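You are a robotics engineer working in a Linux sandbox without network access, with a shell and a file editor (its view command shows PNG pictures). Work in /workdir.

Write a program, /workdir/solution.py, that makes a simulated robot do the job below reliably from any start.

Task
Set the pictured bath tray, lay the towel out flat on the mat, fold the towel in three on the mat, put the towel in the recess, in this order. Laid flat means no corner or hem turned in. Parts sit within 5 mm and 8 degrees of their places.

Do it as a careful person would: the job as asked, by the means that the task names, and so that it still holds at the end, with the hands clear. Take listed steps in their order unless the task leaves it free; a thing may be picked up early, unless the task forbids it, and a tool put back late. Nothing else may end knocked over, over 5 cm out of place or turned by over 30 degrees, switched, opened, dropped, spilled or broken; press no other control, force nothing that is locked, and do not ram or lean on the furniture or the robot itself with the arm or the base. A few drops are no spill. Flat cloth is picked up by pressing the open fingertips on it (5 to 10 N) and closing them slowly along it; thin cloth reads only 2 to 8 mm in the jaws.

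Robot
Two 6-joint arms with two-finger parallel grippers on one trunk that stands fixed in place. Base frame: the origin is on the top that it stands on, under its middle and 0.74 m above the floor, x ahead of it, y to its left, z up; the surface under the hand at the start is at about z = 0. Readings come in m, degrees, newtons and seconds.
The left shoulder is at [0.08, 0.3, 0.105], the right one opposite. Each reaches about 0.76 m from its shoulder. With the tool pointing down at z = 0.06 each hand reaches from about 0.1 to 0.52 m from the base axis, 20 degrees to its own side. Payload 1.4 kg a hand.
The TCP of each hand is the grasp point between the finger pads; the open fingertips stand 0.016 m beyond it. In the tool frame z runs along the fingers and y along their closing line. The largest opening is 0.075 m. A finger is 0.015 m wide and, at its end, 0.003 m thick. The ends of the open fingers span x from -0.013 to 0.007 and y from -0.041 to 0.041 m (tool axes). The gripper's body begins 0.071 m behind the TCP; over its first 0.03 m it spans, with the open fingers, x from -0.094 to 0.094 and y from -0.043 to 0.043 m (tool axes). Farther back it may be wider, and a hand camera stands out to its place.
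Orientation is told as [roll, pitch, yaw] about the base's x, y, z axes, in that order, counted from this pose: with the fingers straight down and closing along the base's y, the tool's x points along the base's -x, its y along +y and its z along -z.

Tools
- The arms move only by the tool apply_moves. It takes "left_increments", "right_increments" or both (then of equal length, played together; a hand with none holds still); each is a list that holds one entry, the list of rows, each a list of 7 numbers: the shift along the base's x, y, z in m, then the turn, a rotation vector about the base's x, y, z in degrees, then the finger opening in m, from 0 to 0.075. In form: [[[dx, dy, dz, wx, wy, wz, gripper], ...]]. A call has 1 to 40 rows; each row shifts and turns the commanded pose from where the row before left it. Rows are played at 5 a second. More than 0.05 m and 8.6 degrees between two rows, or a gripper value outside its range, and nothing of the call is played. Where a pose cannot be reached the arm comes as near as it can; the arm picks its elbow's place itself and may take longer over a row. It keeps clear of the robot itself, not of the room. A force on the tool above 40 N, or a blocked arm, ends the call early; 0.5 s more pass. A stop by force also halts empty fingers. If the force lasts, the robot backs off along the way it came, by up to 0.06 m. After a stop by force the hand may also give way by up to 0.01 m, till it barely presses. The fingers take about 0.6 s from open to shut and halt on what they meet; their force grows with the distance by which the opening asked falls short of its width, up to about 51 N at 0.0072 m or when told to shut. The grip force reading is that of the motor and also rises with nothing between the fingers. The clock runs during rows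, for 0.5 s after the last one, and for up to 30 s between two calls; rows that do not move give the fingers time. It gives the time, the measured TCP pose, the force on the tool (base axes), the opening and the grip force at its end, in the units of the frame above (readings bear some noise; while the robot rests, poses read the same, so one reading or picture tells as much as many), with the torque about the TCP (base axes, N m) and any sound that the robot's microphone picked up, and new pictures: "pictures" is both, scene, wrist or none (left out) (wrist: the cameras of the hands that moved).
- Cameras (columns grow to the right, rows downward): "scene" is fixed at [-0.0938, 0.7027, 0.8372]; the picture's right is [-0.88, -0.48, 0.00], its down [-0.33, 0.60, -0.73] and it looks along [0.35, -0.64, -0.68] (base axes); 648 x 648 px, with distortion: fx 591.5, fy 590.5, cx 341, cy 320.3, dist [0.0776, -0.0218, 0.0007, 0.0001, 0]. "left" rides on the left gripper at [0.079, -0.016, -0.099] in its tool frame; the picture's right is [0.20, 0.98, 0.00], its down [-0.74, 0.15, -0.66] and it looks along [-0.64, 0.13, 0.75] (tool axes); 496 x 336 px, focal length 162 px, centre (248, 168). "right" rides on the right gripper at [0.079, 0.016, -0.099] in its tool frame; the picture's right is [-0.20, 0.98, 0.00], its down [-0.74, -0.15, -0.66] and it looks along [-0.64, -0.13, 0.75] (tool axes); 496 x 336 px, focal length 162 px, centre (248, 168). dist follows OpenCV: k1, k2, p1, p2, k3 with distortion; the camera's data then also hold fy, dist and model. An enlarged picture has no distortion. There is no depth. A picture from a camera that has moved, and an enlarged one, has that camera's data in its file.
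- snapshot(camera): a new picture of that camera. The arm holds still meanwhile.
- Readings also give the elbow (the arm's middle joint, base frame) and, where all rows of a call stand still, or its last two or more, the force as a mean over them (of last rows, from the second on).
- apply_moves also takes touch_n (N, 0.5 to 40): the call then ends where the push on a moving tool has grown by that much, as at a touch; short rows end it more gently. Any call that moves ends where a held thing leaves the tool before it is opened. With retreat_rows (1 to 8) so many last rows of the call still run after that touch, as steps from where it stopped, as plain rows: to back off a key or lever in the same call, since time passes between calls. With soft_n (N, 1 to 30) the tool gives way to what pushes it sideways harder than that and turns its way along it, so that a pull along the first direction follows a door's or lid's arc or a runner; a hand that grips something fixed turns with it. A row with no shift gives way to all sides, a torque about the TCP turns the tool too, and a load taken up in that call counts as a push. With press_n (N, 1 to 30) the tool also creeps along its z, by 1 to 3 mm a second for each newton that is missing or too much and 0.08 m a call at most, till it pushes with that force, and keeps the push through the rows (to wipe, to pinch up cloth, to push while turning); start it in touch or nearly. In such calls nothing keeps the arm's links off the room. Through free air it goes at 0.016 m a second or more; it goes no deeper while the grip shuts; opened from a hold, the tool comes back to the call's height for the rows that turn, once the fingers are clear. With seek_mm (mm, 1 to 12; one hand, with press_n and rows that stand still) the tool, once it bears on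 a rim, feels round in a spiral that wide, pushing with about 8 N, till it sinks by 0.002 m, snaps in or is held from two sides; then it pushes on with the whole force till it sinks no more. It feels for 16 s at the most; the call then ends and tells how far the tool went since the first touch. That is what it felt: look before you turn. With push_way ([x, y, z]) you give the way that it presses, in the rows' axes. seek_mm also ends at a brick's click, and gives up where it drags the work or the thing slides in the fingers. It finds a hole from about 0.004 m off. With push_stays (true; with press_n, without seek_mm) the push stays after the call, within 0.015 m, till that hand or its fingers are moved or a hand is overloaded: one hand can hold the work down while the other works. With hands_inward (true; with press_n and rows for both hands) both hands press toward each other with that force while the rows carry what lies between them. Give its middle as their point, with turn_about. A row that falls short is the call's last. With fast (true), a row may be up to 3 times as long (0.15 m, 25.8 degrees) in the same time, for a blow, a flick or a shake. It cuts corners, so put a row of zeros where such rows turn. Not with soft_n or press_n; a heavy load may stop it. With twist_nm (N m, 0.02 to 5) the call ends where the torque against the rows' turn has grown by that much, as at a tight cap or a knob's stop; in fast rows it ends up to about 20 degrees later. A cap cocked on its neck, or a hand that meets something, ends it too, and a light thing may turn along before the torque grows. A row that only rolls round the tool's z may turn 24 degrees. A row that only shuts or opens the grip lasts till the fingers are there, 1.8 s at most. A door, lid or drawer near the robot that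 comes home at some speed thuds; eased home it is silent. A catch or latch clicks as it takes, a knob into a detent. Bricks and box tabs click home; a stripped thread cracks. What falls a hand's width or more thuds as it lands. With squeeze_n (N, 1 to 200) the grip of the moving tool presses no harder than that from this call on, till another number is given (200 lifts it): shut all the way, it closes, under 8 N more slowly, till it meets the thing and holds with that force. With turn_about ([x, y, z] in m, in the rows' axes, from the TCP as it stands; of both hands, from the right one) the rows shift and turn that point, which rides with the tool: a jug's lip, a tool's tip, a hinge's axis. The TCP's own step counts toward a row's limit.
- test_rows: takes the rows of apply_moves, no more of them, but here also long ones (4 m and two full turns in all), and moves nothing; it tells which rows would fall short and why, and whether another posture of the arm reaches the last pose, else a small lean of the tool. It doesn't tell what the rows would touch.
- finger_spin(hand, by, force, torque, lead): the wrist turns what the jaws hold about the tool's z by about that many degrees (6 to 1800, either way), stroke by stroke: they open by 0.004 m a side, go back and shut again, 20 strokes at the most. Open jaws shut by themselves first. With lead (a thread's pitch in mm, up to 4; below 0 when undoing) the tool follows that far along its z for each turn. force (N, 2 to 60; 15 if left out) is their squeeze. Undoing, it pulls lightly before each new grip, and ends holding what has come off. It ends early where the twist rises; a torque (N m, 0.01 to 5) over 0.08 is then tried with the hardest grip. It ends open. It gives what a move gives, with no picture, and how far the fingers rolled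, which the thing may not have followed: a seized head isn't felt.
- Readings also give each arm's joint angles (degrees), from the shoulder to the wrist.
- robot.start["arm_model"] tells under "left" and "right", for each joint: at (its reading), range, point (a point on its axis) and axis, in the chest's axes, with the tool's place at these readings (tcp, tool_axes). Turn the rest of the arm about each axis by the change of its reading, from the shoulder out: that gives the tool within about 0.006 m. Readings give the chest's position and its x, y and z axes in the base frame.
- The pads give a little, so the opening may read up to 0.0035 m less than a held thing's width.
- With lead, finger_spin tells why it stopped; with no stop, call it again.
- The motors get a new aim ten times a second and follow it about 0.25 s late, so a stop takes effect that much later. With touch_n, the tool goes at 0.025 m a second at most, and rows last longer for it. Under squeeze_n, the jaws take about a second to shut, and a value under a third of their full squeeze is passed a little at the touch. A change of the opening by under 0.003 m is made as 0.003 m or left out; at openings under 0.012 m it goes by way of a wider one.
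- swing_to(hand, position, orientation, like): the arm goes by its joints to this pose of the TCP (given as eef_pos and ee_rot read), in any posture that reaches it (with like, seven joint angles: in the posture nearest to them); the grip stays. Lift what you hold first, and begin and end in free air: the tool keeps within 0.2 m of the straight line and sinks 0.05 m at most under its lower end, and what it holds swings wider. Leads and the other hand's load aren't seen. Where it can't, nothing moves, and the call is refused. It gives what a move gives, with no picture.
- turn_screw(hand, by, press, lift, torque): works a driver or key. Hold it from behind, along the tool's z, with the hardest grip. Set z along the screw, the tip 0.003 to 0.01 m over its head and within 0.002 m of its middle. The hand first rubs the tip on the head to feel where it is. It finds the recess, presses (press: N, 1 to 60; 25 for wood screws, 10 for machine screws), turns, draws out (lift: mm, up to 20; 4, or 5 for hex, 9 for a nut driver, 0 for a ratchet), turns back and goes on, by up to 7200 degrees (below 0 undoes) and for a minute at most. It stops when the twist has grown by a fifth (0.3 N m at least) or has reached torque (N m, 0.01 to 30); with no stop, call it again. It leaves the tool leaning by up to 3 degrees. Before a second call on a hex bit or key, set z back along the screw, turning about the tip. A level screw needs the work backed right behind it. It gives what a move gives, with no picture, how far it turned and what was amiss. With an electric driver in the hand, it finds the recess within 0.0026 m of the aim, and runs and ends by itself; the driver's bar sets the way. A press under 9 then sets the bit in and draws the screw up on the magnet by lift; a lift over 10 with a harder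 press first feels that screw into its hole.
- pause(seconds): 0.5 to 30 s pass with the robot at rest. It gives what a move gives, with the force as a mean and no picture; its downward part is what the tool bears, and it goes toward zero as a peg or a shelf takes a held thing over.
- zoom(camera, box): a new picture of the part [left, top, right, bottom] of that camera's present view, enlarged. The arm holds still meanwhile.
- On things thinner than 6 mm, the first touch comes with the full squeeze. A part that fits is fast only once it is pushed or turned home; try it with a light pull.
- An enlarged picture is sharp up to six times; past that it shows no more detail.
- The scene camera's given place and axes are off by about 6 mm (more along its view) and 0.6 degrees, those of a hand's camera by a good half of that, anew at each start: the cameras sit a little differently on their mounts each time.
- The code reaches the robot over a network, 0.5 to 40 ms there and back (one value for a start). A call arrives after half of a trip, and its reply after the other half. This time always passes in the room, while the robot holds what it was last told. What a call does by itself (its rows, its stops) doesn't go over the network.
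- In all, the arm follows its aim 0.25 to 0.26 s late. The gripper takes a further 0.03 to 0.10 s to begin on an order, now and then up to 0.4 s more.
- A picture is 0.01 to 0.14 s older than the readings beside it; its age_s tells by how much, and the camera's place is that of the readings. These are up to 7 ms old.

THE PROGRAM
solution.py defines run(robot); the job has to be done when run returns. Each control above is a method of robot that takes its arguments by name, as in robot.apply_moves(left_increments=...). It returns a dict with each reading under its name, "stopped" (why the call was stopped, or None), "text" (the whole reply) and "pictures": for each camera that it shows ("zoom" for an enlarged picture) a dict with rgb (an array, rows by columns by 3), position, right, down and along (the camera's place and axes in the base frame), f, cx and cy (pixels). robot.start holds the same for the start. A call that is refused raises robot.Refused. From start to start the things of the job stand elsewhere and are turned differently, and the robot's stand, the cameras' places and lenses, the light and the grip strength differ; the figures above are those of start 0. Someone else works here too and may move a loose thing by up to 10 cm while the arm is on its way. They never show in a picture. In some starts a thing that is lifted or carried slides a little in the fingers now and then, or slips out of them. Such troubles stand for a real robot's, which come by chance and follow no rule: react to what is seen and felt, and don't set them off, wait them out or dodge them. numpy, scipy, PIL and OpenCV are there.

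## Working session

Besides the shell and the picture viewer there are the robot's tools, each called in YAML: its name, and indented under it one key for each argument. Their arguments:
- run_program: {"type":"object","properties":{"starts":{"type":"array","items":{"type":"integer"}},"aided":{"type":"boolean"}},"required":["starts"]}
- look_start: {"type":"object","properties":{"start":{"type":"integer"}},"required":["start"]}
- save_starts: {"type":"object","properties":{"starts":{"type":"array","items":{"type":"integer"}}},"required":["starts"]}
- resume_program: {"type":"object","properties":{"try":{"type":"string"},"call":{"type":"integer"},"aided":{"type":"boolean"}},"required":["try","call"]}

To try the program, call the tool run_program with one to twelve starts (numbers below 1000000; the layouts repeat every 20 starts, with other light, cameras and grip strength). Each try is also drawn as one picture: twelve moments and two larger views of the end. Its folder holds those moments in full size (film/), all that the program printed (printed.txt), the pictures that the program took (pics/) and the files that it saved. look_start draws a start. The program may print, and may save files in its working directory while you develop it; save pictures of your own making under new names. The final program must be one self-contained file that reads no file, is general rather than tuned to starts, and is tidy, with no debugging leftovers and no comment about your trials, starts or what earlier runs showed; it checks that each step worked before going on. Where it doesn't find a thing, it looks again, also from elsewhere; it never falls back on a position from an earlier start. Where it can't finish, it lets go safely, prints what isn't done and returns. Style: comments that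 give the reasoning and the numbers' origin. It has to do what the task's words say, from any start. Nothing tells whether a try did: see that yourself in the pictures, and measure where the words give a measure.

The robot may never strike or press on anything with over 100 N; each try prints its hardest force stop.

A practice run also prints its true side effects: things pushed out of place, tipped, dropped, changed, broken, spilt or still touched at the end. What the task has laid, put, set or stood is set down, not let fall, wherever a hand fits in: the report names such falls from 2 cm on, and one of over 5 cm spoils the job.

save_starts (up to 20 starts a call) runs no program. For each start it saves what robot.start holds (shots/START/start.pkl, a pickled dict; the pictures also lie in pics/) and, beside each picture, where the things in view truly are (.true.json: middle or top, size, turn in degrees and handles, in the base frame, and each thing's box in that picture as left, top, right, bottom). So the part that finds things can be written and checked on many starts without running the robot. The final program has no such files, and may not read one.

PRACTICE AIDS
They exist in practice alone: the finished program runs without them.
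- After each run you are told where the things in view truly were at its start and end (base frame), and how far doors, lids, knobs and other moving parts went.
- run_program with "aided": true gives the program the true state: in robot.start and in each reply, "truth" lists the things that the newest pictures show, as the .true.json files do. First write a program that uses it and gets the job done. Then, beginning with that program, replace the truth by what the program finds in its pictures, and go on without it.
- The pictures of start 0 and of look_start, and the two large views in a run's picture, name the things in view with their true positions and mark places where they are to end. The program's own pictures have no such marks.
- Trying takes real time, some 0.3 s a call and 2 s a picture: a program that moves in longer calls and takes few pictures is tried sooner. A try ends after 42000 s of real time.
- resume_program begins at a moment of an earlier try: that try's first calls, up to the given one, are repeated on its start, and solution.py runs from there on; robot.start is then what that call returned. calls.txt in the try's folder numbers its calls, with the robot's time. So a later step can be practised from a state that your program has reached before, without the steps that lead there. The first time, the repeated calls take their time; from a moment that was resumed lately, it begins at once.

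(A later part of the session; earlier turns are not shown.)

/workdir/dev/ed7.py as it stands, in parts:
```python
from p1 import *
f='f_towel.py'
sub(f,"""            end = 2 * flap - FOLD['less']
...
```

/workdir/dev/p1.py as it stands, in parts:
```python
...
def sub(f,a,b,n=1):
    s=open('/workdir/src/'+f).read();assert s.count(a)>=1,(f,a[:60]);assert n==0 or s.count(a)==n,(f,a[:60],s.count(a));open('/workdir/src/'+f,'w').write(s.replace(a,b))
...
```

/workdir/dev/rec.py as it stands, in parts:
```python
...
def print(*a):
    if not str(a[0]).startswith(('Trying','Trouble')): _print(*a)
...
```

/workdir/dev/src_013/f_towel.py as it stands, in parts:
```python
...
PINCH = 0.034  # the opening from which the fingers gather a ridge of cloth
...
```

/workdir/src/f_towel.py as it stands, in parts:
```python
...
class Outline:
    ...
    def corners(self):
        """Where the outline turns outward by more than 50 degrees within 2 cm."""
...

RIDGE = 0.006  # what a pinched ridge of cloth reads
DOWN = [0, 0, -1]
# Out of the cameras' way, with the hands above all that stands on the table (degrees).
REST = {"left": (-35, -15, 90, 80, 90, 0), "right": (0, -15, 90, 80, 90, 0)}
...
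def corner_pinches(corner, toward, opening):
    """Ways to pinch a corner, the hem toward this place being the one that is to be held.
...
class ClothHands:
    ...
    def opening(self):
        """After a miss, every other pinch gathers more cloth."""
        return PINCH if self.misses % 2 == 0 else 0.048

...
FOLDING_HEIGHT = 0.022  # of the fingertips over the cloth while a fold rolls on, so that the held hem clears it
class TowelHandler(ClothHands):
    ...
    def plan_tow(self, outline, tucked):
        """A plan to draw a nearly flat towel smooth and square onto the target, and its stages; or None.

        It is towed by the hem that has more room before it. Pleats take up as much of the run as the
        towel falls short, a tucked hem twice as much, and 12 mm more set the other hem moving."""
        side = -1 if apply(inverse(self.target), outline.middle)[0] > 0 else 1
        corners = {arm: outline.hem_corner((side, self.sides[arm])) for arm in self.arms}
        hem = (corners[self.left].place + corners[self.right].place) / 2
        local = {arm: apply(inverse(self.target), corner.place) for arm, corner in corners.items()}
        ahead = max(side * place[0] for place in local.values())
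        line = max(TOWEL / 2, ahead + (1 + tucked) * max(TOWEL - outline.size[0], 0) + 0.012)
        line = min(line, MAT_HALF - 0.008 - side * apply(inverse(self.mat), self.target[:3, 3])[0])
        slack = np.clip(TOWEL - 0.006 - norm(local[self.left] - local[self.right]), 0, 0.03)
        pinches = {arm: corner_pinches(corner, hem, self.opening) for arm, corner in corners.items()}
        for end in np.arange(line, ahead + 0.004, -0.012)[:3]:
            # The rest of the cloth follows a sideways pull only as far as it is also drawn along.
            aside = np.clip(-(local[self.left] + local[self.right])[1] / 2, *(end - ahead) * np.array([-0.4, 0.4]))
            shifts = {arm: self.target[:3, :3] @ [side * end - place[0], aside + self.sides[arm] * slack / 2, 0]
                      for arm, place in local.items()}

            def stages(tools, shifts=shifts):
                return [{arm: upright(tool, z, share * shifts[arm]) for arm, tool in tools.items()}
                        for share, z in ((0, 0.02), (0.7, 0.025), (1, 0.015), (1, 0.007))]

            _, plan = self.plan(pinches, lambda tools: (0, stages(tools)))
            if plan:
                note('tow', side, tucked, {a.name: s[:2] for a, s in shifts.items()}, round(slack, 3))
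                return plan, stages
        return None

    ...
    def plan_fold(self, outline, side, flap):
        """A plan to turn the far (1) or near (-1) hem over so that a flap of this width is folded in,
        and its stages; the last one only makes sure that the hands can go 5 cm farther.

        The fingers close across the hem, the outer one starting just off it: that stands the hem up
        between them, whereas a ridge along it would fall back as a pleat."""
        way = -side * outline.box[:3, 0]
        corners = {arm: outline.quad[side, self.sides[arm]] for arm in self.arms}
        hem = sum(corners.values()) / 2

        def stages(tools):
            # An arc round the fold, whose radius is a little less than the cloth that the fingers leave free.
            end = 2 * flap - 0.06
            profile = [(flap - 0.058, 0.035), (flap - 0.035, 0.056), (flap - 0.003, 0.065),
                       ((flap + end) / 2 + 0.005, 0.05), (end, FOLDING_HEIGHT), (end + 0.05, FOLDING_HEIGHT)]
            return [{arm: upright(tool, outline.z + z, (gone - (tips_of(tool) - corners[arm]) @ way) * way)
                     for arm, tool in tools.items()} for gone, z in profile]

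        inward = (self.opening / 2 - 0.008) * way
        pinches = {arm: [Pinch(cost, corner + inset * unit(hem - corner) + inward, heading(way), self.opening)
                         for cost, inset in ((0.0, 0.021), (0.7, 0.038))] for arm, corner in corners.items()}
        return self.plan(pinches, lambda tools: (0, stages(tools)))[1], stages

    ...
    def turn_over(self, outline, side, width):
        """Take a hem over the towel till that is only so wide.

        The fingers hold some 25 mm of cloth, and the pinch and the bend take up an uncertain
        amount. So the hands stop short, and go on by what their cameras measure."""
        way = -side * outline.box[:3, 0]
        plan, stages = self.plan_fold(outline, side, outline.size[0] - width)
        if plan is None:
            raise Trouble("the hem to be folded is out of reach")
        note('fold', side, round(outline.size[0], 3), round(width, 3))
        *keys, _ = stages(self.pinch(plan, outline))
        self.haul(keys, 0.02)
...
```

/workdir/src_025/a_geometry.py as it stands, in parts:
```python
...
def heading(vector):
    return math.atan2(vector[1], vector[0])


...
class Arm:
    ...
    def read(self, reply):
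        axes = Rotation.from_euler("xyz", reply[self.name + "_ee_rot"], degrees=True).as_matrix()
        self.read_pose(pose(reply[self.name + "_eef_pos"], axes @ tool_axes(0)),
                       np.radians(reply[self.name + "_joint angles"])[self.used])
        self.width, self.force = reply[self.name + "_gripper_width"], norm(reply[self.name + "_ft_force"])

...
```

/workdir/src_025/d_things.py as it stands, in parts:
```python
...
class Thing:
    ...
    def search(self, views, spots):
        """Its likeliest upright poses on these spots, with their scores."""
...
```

View /workdir/v/s.png

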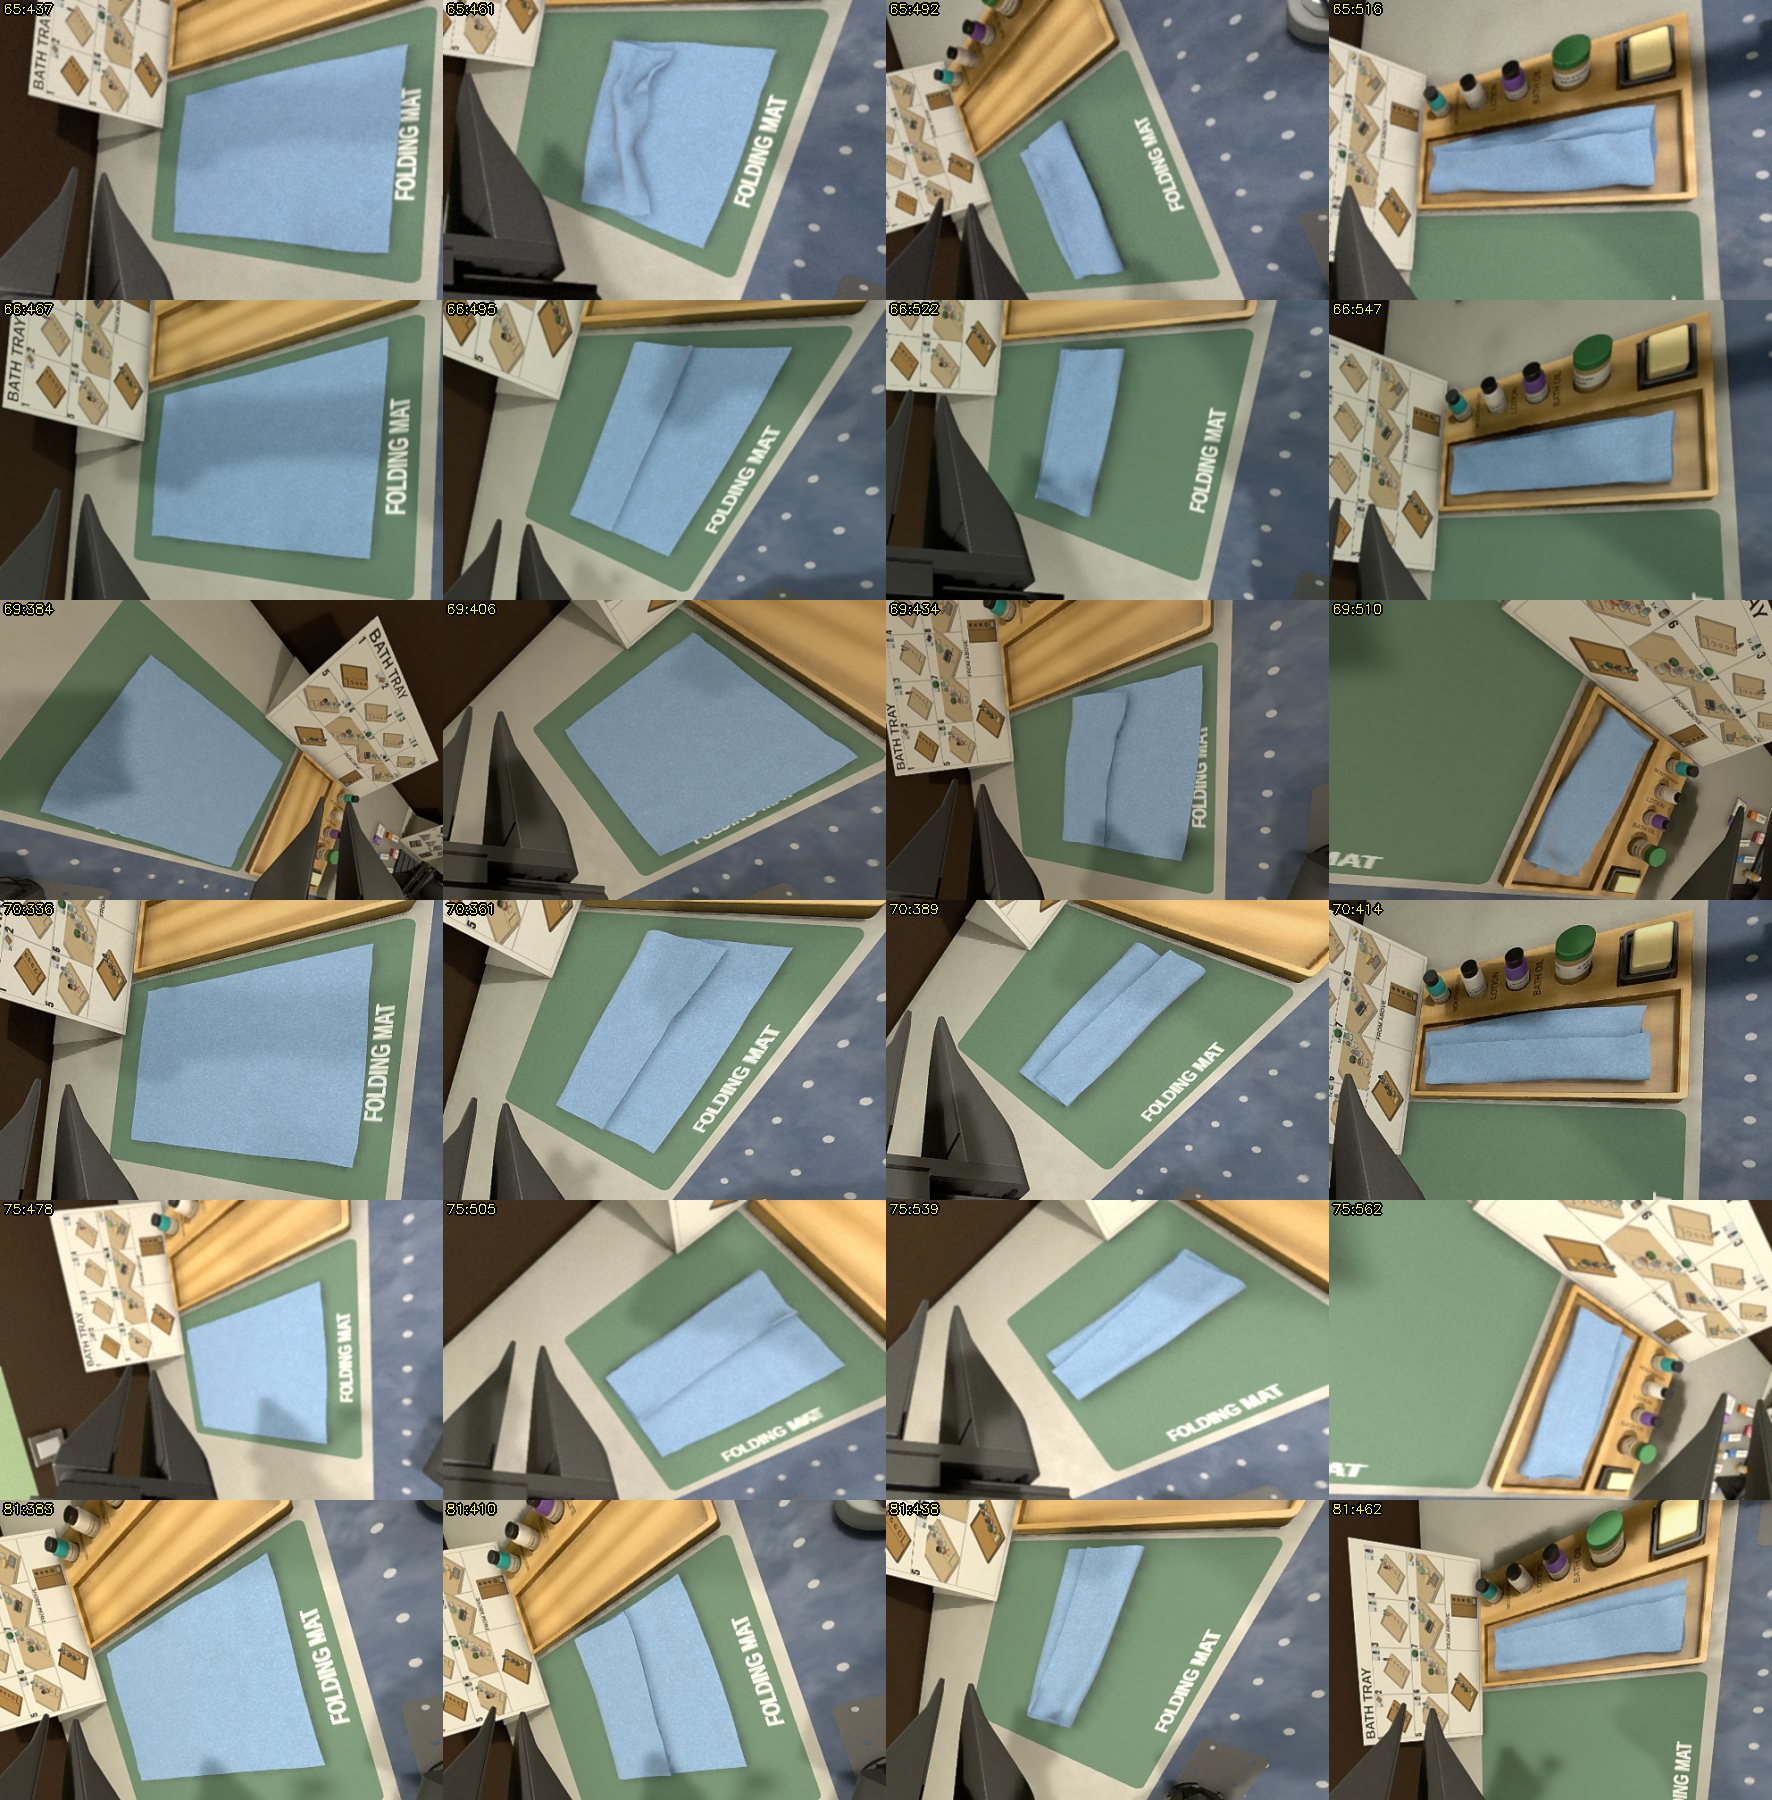

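```bash
cd /workdir; for r in 020 021 025; do S=$(ls -d runs/${r}_start* | sed 's/.*start//' | tr '\n' ' '); python3 dev/t57.py $r $S | sed -E 's/^(## [0-9]+:).*(FLAT@[0-9]+)/\1/; s/ b[0-9]+ @[-0-9,]+//g; s/<[0-9]+: /</g; s/FOLDED@[0-9]+//; s/carry //g' | cut -c1-260; done
```

```text
## 0: FOLD1 w[196 207] w[197 208] w[197 2] <0.67/0.68 202x300> FOLD-1 w[111 103] w[098 093] <0.34/0.36 103x301>  <0.32/0.34 295x103>
## 1: FOLD1 w[191 188] <0.64/0.64 194x304> FOLD-1 w[102 102] w[097 093] <0.36/0.37 109x303>  <0.34/0.36 300x106>
## 10: FOLD1 w[197 203] <0.67/0.68 201x300> FOLD-1 w[108 115] w[098 096] <0.34/0.36 109x299>  <0.34/0.35 296x108>
## 13: FOLD1 w[197 199] <0.67/0.67 199x305> FOLD-1 w[101 104] w[095 093] <0.34/0.35 100x304>  <0.32/0.33 298x102>
## 2: FOLD1 w[209 207] w[208 207] w[208 205] w[208 202] <0.68/0.68 205x301> FOLD-1 w[1   105] w[1   098] <0.34/0.36 104x305>  <0.32/0.34 298x101>
## 3: FOLD1 w[192 195] <0.64/0.66 195x300> FOLD-1 w[101 104] w[096 099] <0.34/0.37 104x300>  <0.33/0.36 293x103>
## 4: FOLD1 w[191 195] <0.65/0.66 198x300> FOLD-1 w[09  099] w[089 09] <0.33/0.36 102x302>  <0.33/0.36 297x104>
## 5: FOLD1 w[191 195] <0.65/0.65 193x305> FOLD-1 w[104 102] w[098 099] <0.35/0.36 105x301>  <0.32/0.36 301x101>
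## 6: FOLD1 w[186 192] <0.64/0.66 195x301> FOLD-1 w[094 103] w[093 1] <0.34/0.36 104x300>  <0.33/0.36 296x105>
## 7: FOLD1 w[191 194] <0.64/0.67 192x302> FOLD-1 w[106 104] w[102 1] <0.35/0.37 105x301>  <0.33/0.36 296x105>
## 8: FOLD1 w[199 195] <0.67/0.67 201x304> FOLD-1 w[11 1] w[098 099] <0.35/0.35 108x302>  <0.34/0.35 297x107>
## 9: <0.25/0.26 148x230> <0.33/0.38 142x347> LAY-1(s301F h145 r172) !left arm has no clear way! !left arm has no clear way! !left arm has no clear way! !left arm has no clear way! !left arm has no clear way! !left arm has no clear way! !left arm has no clear 
## 21: FOLD1 w[207 208] w[208 206] w[209 201] w[206 201] <0.68/0.69 206x302> FOLD-1 w[108 108] w[103 098] w[102 098] <0.34/0.37 103x299>  <0.31/0.34 296x99> !soap is out of reach! !soap is out of reach! !soap is out of reach! !soap is out of reach! !soap is ou
## 29: FOLD1 w[205 207] w[206 208] w[204 203] <0.67/0.69 204x301> FOLD-1 w[104 1] w[103 095] w[104 094] w[101 093] <0.35/0.36 107x301>  <0.35/0.34 300x107>
## 30: FOLD1 !a move was stopped in row 4 (right hand): ! <0.97/0.99 293x298> FOLD1 w[179 187] <0.64/0.64 191x305> FOLD-1 w[102 113] w[098 098] <0.37/0.38 113x303>  <0.35/0.38 293x115>
## 31: FOLD1 w[191 19] <0.62/0.64 190x302> FOLD-1 w[116 112] w[11  102] w[102 101] <0.35/0.38 107x301>  <0.34/0.37 295x108>
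## 32: FOLD1 w[192 194] <0.64/0.66 192x301> FOLD-1 w[112 102] w[101 102] <0.35/0.38 105x302>  <0.33/0.36 303x105>
## 33: FOLD1 w[195 19] <0.65/0.66 198x301> FOLD-1 w[099 086] w[094 084] <0.34/0.36 102x309>  <0.33/0.35 301x100>
## 34: FOLD1 w[203 199] <0.67/0.7 205x299> FOLD-1 w[116 102] w[104 095] w[101 095] <0.34/0.36 102x301>  <0.33/0.34 298x107>
## 35: FOLD1 w[198 205] <0.66/0.67 201x301> FOLD-1 w[105 102] w[098 095] <0.34/0.34 106x303>  <0.33/0.34 298x103>
## 36: !a move was stopped in row 7 (right hand): ! !he bath oil was not found! !lid is not where it was set down! !lid does not go into its place! !lid does not go into its place! !lid does not go into its place! !lid does not go into its place! !lid does not
## 37: FOLD1 w[189 203] <0.64/0.66 198x304> FOLD-1 w[094 1] w[09  095] <0.34/0.36 102x309>  <0.33/0.36 309x102>
## 38: FOLD1 w[191 194] <0.64/0.64 195x300> FOLD-1 w[11  099] w[095 095] <0.34/0.37 102x303>  <0.32/0.35 297x101>
## 39: FOLD1 w[193 2] <0.65/0.66 199x301> FOLD-1 w[094 101] w[093 096] <0.33/0.35 101x303>  <0.32/0.34 302x101>
## 65: FOLD1 w[179 194] <0.62/0.64 193x296> FOLD-1 w[105 117] w[097 104] w[097 099] <0.35/0.37 108x302>  <0.35/0.36 298x114>
## 66: FOLD1 w[198 205] <0.68/0.66 202x304> FOLD-1 w[106 106] w[096 097] <0.34/0.34 101x300>  <0.33/0.34 296x102>
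## 67: FOLD1 w[208 207] w[209 206] w[209 201] w[204 2] <0.68/0.68 206x303> FOLD-1 w[1   106] w[099 099] <0.34/0.36 104x301>  !fingers have no hold on towel! <0.33/0.34 110x292> <0.35/0.35 293x114>
## 68: FOLD1 w[191 197] <0.64/0.66 195x302> FOLD-1 w[097 103] w[093 094] <0.34/0.36 104x308>  <0.33/0.35 303x103>
## 69: FOLD1 !a move was stopped in row 4 (left hand): t! <0.98/1.0 294x297> FOLD1 w[199 189] <0.67/0.68 207x299> FOLD-1 !a move was stopped in row 4 (right hand): ! <0.64/0.67 201x297> FOLD-1 w[103 084] w[102 084] <0.34/0.36 104x305>  <0.33/0.34 298x106>
## 70: FOLD1 w[194 178] <0.62/0.65 191x302> FOLD-1 w[107 092] w[097 09] <0.37/0.39 113x309>  <0.36/0.38 302x114>
## 71: FOLD1 w[209 21] w[209 203] w[207 204] w[2   205] <0.67/0.68 202x304> FOLD-1 w[108 103] w[105 101] w[099 097] <0.35/0.36 103x305>  <0.33/0.35 304x101>
## 72: FOLD1 w[199 212] w[203 207] w[203 205] <0.68/0.7 205x301> FOLD-1 w[105 112] w[103 106] w[101 104] w[1   101] <0.35/0.37 110x308>  <0.34/0.35 300x107>
## 73: FOLD1 !fingers have no hold on towel! <0.96/0.99 292x296> FOLD1 w[19  194] <0.66/0.67 197x307> FOLD-1 w[089 101] w[088 093] <0.33/0.34 99x303>  <0.32/0.33 296x101>
## 74: FOLD1 w[195 192] <0.63/0.65 191x299> FOLD-1 w[105 107] w[101 1] <0.35/0.37 106x301>  <0.32/0.35 303x101>
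## 75: FOLD1 w[191 2] <0.64/0.67 192x306> FOLD-1 w[11  114] w[098 099] <0.35/0.37 107x307>  <0.33/0.36 305x104>
## 81: FOLD1 w[194 188] <0.64/0.66 194x302> FOLD-1 w[087 109] w[086 097] <0.34/0.36 104x302>  <0.32/0.35 296x102>
```

```bash
cd /workdir; for s in 70 65; do grep -A12 "fold 1 " runs/025_start$s/notes.txt | cut -c1-200; done; cat dev/t105.py
```

```text
[336 521s] fold 1 0.299 0.2
[336 521s] pinch {'left': (array([0.482, 0.201]), 90, 0, 0.0, 0.048), 'right': (array([ 0.475, -0.058]), 90, 8, 0.0, 0.048)}
[343 534s] pressed l: tip[482. 201.   0.] F[0.9, 0.5, 9.1] w0.0477 r: tip[474. -53.   2.] F[1.0, 0.1, 6.5] w0.048
[344 536s] shut l: tip[481. 199.   0.] F[2.3, 0.6, 6.5] w0.0039 r: tip[471. -53.   3.] F[3.6, 2.7, 7.6] w0.0056
[345 537s] unloaded l: tip[482. 200.  18.] F[-0.8, -0.2, -1.6] w0.0037 r: tip[480. -48.  18.] F[1.7, 1.6, -1.3] w0.0056
[348 540s]   widths [0.194 0.178] gone [0. 0.] [array([359., 203.,  30.]), array([353., -51.,  27.])]
[349 540s] PEEK folded
[352 542s] down l: tip[362. 199.  15.] F[-3.1, 0.6, -1.1] w0.0037 r: tip[355. -53.  16.] F[1.8, 2.8, 1.0] w0.0056
[354 545s] released l: tip[328. 201.  17.] F[3.3, 0.4, -0.6] w0.0339 r: tip[320. -53.  17.] F[2.4, 3.0, 0.5] w0.0336
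[355 545s] PEEK opened
[361 554s] TOWEL True 1 True 0.621 size [0.191 0.302] fill 0.939 blunt 0.0036 short 0.171 at [0.309 0.073] -3 | open 0.65 top 0.018 (307,222,14) (281,-66,9) (218,-74,3) (219,221,5)
[361 554s] fold -1 0.191 0.108
[361 554s] pinch {'left': (array([0.236, 0.195]), 87, 0, 0.0, 0.048), 'right': (array([ 0.235, -0.052]), 87, 0, 0.0, 0.048)}
[437 703s] fold 1 0.296 0.2
[437 703s] pinch {'left': (array([0.483, 0.213]), 88, 0, 0.0, 0.034), 'right': (array([ 0.476, -0.039]), 88, 12, 0.0, 0.034)}
[444 715s] pressed l: tip[484. 213.   0.] F[1.8, 1.3, 9.5] w0.0343 r: tip[479. -32.   3.] F[4.0, 2.0, 8.6] w0.0339
[445 718s] shut l: tip[486. 209.   2.] F[-1.9, -0.4, 8.5] w0.0059 r: tip[481. -32.   3.] F[2.3, 1.4, 5.7] w0.0024
[446 719s] unloaded l: tip[485. 211.  18.] F[-3.0, -0.1, -1.2] w0.0024 r: tip[484. -29.  33.] F[-1.3, -0.9, 0.6] w0.0024
[449 722s]   widths [0.179 0.194] gone [0. 0.] [array([358., 219.,  16.]), array([347., -25.,  14.])]
[450 722s] PEEK folded
[452 723s] down l: tip[359. 214.  15.] F[3.1, -0.5, 1.2] w0.0024 r: tip[353. -28.  14.] F[2.3, 4.2, 1.4] w0.0024
[454 726s] released l: tip[326. 216.  17.] F[3.1, -0.2, 0.0] w0.0339 r: tip[319. -28.  15.] F[3.3, 4.0, 0.7] w0.0336
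[455 726s] PEEK opened
[461 736s] TOWEL True 1 True 0.625 size [0.193 0.296] fill 0.95 blunt 0.0027 short 0.17 at [0.301 0.09 ] -1 | open 0.64 top 0.032 (214,235,3) (283,213,11) (304,-44,13) (202,-51,4)
[461 736s] fold -1 0.193 0.106
[461 736s] pinch {'left': (array([0.224, 0.214]), 89, 0, 0.0, 0.034), 'right': (array([ 0.213, -0.032]), 89, 0, 0.0, 0.034)}
from lib import *
ims=[]
for a in sys.argv[1:]:
    if '_' in a: log,_=load(a);continue
    r=unpack(log[int(a)][2]);p=list(r['pictures'].values())[0];ims.append(label(p['rgb'][...,::-1].copy(),a))
tile(ims,3)
```

```bash
cd /workdir; cat > dev/t114.py <<'EOF'
import re,glob,sys,numpy as np
rows=[]
for d in sorted(g for r in sys.argv[1:] for g in glob.glob(f'/workdir/runs/{r}_start*')):
    try: L=open(d+'/notes.txt').read().split('\n')
    except: continue
    for i,l in enumerate(L):
        m=re.search(r'\] fold (-?1) ([\d.]+) ([\d.]+)',l)
        if m and i+6<len(L) and 'widths' in L[i+5]:
            op=float(re.search(r'(0\.0\d+)\)\}',L[i+1])[1]);w=[float(x) for x in re.search(r'widths \[([^\]]*)\]',L[i+5])[1].split()]
            sh=[float(x) for x in re.findall(r' w([\d.]+)',L[i+4])]
            rows.append((int(m[1]),op,float(m[2]),float(m[3]),*w,*sh))
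R=np.array(rows)
for s in (1,-1):
    for op in (.034,.048):
        r=R[(R[:,0]==s)&(R[:,1]==op)];d=(r[:,4:6]-r[:,3:4])*1000
        print(s,op,len(r),'first stop - width: mean',np.nanmean(d,0).round(1),'sd',np.nanstd(d,0).round(1),'min',np.nanmin(d,0).round(), 'max',np.nanmax(d,0).round())
r=R[R[:,0]==1];print(np.c_[r[:,1]*1000,r[:,2]*1000,(r[:,4:6]-r[:,3:4])*1000,r[:,6:8]*1000].round().astype(int).tolist())
EOF
python3 dev/t114.py 020 021 025
```

```text
1 0.034 14 first stop - width: mean [-2.1 -0. ] sd [9.4 8.4] min [-21. -13.] max [ 9. 12.]
1 0.048 20 first stop - width: mean [-7.  -4.4] sd [4.  6.7] min [-14. -22.] max [5. 7.]
-1 0.034 14 first stop - width: mean [1.1 0.4] sd [5.3 8. ] min [ -6. -23.] max [10. 12.]
-1 0.048 20 first stop - width: mean [-3.7 -2.7] sd [6.2 5.3] min [-18. -16.] max [6. 7.]
[[34, 296, -4, 7, 3, 4], [48, 300, -9, -12, 4, 7], [34, 295, -3, 3, 3, 4], [48, 297, -3, -1, 4, 4], [34, 291, 9, 7, 2, 5], [48, 296, -8, -5, 4, 4], [48, 303, -9, -5, 4, 4], [48, 297, -9, -5, 4, 4], [48, 291, -14, -8, 4, 4], [48, 298, -9, -6, 4, 4], [34, 295, -1, -5, 3, 3], [34, 296, 7, 8, 3, 2], [48, 289, 5, 7, 4, 4], [34, 293, -21, -13, 5, 4], [34, 300, -9, -10, 6, 3], [48, 298, -8, -6, 4, 4], [48, 294, -5, -10, 4, 5], [34, 295, 3, -1, 3, 3], [48, 298, -2, 5, 4, 4], [48, 292, -11, 3, 5, 4], [48, 302, -9, -6, 4, 4], [48, 301, -7, 0, 4, 4], [34, 296, -21, -6, 2, 2], [48, 299, -2, 5, 3, 4], [34, 295, 8, 7, 2, 4], [48, 299, -9, -3, 4, 4], [34, 294, -1, -11, 2, 2], [48, 299, -6, -22, 4, 6], [34, 301, 9, 10, 2, 2], [34, 299, -1, 12, 8, 2], [48, 292, -10, -6, 4, 4], [34, 297, -5, -8, 3, 3], [48, 303, -9, 0, 4, 4], [48, 293, -6, -12, 4, 6]]
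```

```bash
cd /workdir; cat > dev/t115.py <<'EOF'
import re,glob,sys,numpy as np,collections
S=collections.defaultdict(list)
for d in sorted(g for r in sys.argv[1:] for g in glob.glob(f'/workdir/runs/{r}_start*')):
    try: L=[l.split('] ',1)[1] for l in open(d+'/notes.txt').read().split('\n') if '] ' in l]
    except: continue
    T=[i for i,l in enumerate(L) if l.startswith('TOWEL ') and 'size' in l]
    for a,b in zip(T,T[1:]):
        seg=L[a+1:b];p=[l for l in seg if l.startswith('pinch')]
        if not p: continue
        op=float(re.search(r'(0\.0\d+)\)\}',p[0])[1])
        kind='fold' if any(l.startswith('fold') for l in seg) else 'tow' if any(l.startswith('tow') for l in seg) else 'carry' if any(l.startswith('  carry') for l in seg) else 'lay' if p[0].count('array')==2 else 'drag'
        tr=[l for l in seg if l.startswith('TROUBLE')]
        A=[float(L[k].split()[4]) for k in (a,b)]
        S[kind,op].append(('no hold' in ''.join(tr),'left the tool' in ''.join(tr),bool(tr),*A))
for k in sorted(S):
    r=np.array(S[k],float);ok=r[:,2]==0
    print(k,len(r),'miss',int(r[:,0].sum()),'slip',int(r[:,1].sum()),'other',int(r[:,2].sum()-r[:,:2].sum()),'area',r[ok,3].mean().round(2),'->',r[ok,4].mean().round(2),'>0.95:',(r[ok,4]>.95).mean().round(2), 'from>.65:',(lambda m:(int(m.sum()),r[m,4].mean().round(2),(r[m,4]>.95).mean().round(2)) if m.any() else '')(ok&(r[:,3]>.65)))
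EOF
python3 dev/t115.py 020 021 025; cat dev/e7.py | head -20
```

```text
('carry', 0.045) 35 miss 1 slip 0 other 0 area 0.34 -> 0.33 >0.95: 0.0 from>.65: 
('drag', 0.034) 37 miss 2 slip 0 other 0 area 0.32 -> 0.61 >0.95: 0.0 from>.65: (2, np.float64(0.76), np.float64(0.0))
('drag', 0.048) 4 miss 0 slip 0 other 0 area 0.55 -> 0.74 >0.95: 0.0 from>.65: (2, np.float64(0.71), np.float64(0.0))
('fold', 0.034) 32 miss 1 slip 3 other 0 area 0.82 -> 0.5 >0.95: 0.0 from>.65: (23, np.float64(0.54), np.float64(0.0))
('fold', 0.048) 40 miss 0 slip 0 other 0 area 0.82 -> 0.5 >0.95: 0.0 from>.65: (26, np.float64(0.58), np.float64(0.0))
('lay', 0.034) 51 miss 12 slip 0 other 0 area 0.64 -> 0.81 >0.95: 0.36 from>.65: (21, np.float64(0.93), np.float64(0.57))
('lay', 0.048) 24 miss 0 slip 0 other 1 area 0.73 -> 0.87 >0.95: 0.17 from>.65: (18, np.float64(0.89), np.float64(0.22))
('tow', 0.034) 24 miss 5 slip 0 other 0 area 0.93 -> 0.96 >0.95: 0.79 from>.65: (19, np.float64(0.96), np.float64(0.79))
('tow', 0.048) 24 miss 0 slip 0 other 0 area 0.93 -> 0.98 >0.95: 0.92 from>.65: (24, np.float64(0.98), np.float64(0.92))
def run(robot):
    lay=layout(robot);robot=Rec(robot);note(lay);CAP[0]=620
    if lay%2: FOLD['wipe']=0
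    try:
        rig=Rig(robot);find_workplace(rig)
        calibrate_over(rig, rig.right, rig.survey.tray, (-0.14, 0.15), (-0.09, 0.1))
        calibrate_over(rig, rig.left, rig.survey.mat, (-0.18, 0.19), (-0.25, 0))
        TowelHandler(rig).work();print('done')
    except TimeUp: print('time up')
    except Exception: note(traceback.format_exc());print(traceback.format_exc()[-100:])
    print(round(CLOCK[0]))
    save_log()
```

```bash
cd /workdir/dev; sed -i "/FOLD\['wipe'\]/d" e7.py; python3 - <<'EOF'
from p1 import *
f='f_towel.py'
sub(f,"""RIDGE = 0.006  # what a pinched ridge of cloth reads
""","""RIDGE = 0.006  # what a pinched ridge of cloth reads
WIDE_PINCH = 0.048  # surer than PINCH, as it gathers more cloth, but a towel hangs less evenly from it
""")
sub(f,"""return PINCH if self.misses % 2 == 0 else 0.048""","""return PINCH if self.misses % 2 == 0 else WIDE_PINCH""")
sub(f,'''"""After a miss, every other pinch gathers more cloth."""''','''"""The opening for pinching up a corner; each miss changes it."""''')
sub(f,"""        pinches = {arm: corner_pinches(corner, hem, self.opening) for arm, corner in corners.items()}
""","""        pinches = {arm: [pinch._replace(cost=pinch.cost + cost) for cost, opening in ((0, WIDE_PINCH), (0.8, PINCH))
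                         for pinch in corner_pinches(corner, hem, opening)] for arm, corner in corners.items()}
""")
sub(f,"""            end = 2 * flap - 0.06
            profile = [(flap - 0.058, 0.035), (flap - 0.035, 0.056), (flap - 0.003, 0.065),
                       ((flap + end) / 2 + 0.005, 0.05), (end, FOLDING_HEIGHT), (end + 0.05, FOLDING_HEIGHT)]""","""            end = 2 * flap - 0.068
            profile = [(flap - 0.052, 0.031), (flap - 0.031, 0.05), (flap - 0.003, 0.058),
                       ((flap + end) / 2 + 0.005, 0.045), (end, FOLDING_HEIGHT), (end + 0.05, FOLDING_HEIGHT)]""")
sub(f,"An arc round the fold, whose radius is a little less than the cloth that the fingers leave free.","An arc round the fold, whose radius is about the cloth that the fingers leave free.")
sub(f,"inward = (self.opening / 2 - 0.008) * way","inward = (WIDE_PINCH / 2 - 0.008) * way")
sub(f,"heading(way), self.opening)","heading(way), WIDE_PINCH)")
sub(f,"The fingers hold some 25 mm of cloth","The fingers hold some 40 mm of cloth")
EOF
grep -n "self.opening" ../src/f_towel.py | cut -c1-140; (timeout 280 python3 dry.py 9 /workdir/dev/e7.py /workdir/dev/fakecloth.py 2>&1 | tail -4 | cut -c1-160) & (timeout 280 python3 dry.py 13 /workdir/dev/e7.py /workdir/dev/fakecloth.py 2>&1 | tail -4 | cut -c1-160); wait
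```

```text
398:                    extra, plan = self.plan({arm: corner_pinches(corner, outline.middle, self.opening)},
463:                extra, plan = self.plan({self.left: corner_pinches(one, other.place, self.opening),
464:                                         self.right: corner_pinches(other, one.place, self.opening)}, judge)
[148 224s] down l: tip[472. -83.  18.] F[0, 0, 0] w0.004 r: tip[235. -76.  18.] F[0, 0, 0] w0.004
[149 225s] released l: tip[486. -82.  22.] F[0, 0, 0] w0.045 r: tip[219. -83.  18.] F[0, 0, 0] w0.045
[154 234s] TOWEL True 1 True 0.358 size [0.297 0.105] fill 1.0 blunt 0.001 short 0.105 at [ 0.356 -0.087] 0 | open 0.26 top 0.078 (579,553,3) (500,461,3) (394,4
cpu 12.803436256
[156 226s] down l: tip[ 422. -183.   18.] F[0, 0, 0] w0.004 r: tip[ 187. -179.   18.] F[0, 0, 0] w0.004
[157 227s] released l: tip[ 439. -182.   24.] F[0, 0, 0] w0.045 r: tip[ 169. -183.   18.] F[0, 0, 0] w0.045
[162 238s] TOWEL True 1 True 0.358 size [0.297 0.105] fill 1.0 blunt 0.001 short 0.105 at [ 0.306 -0.188] 0 | open 0.26 top 0.08 (504,371,3) (442,258,3) (282,28
cpu 13.157053309
```

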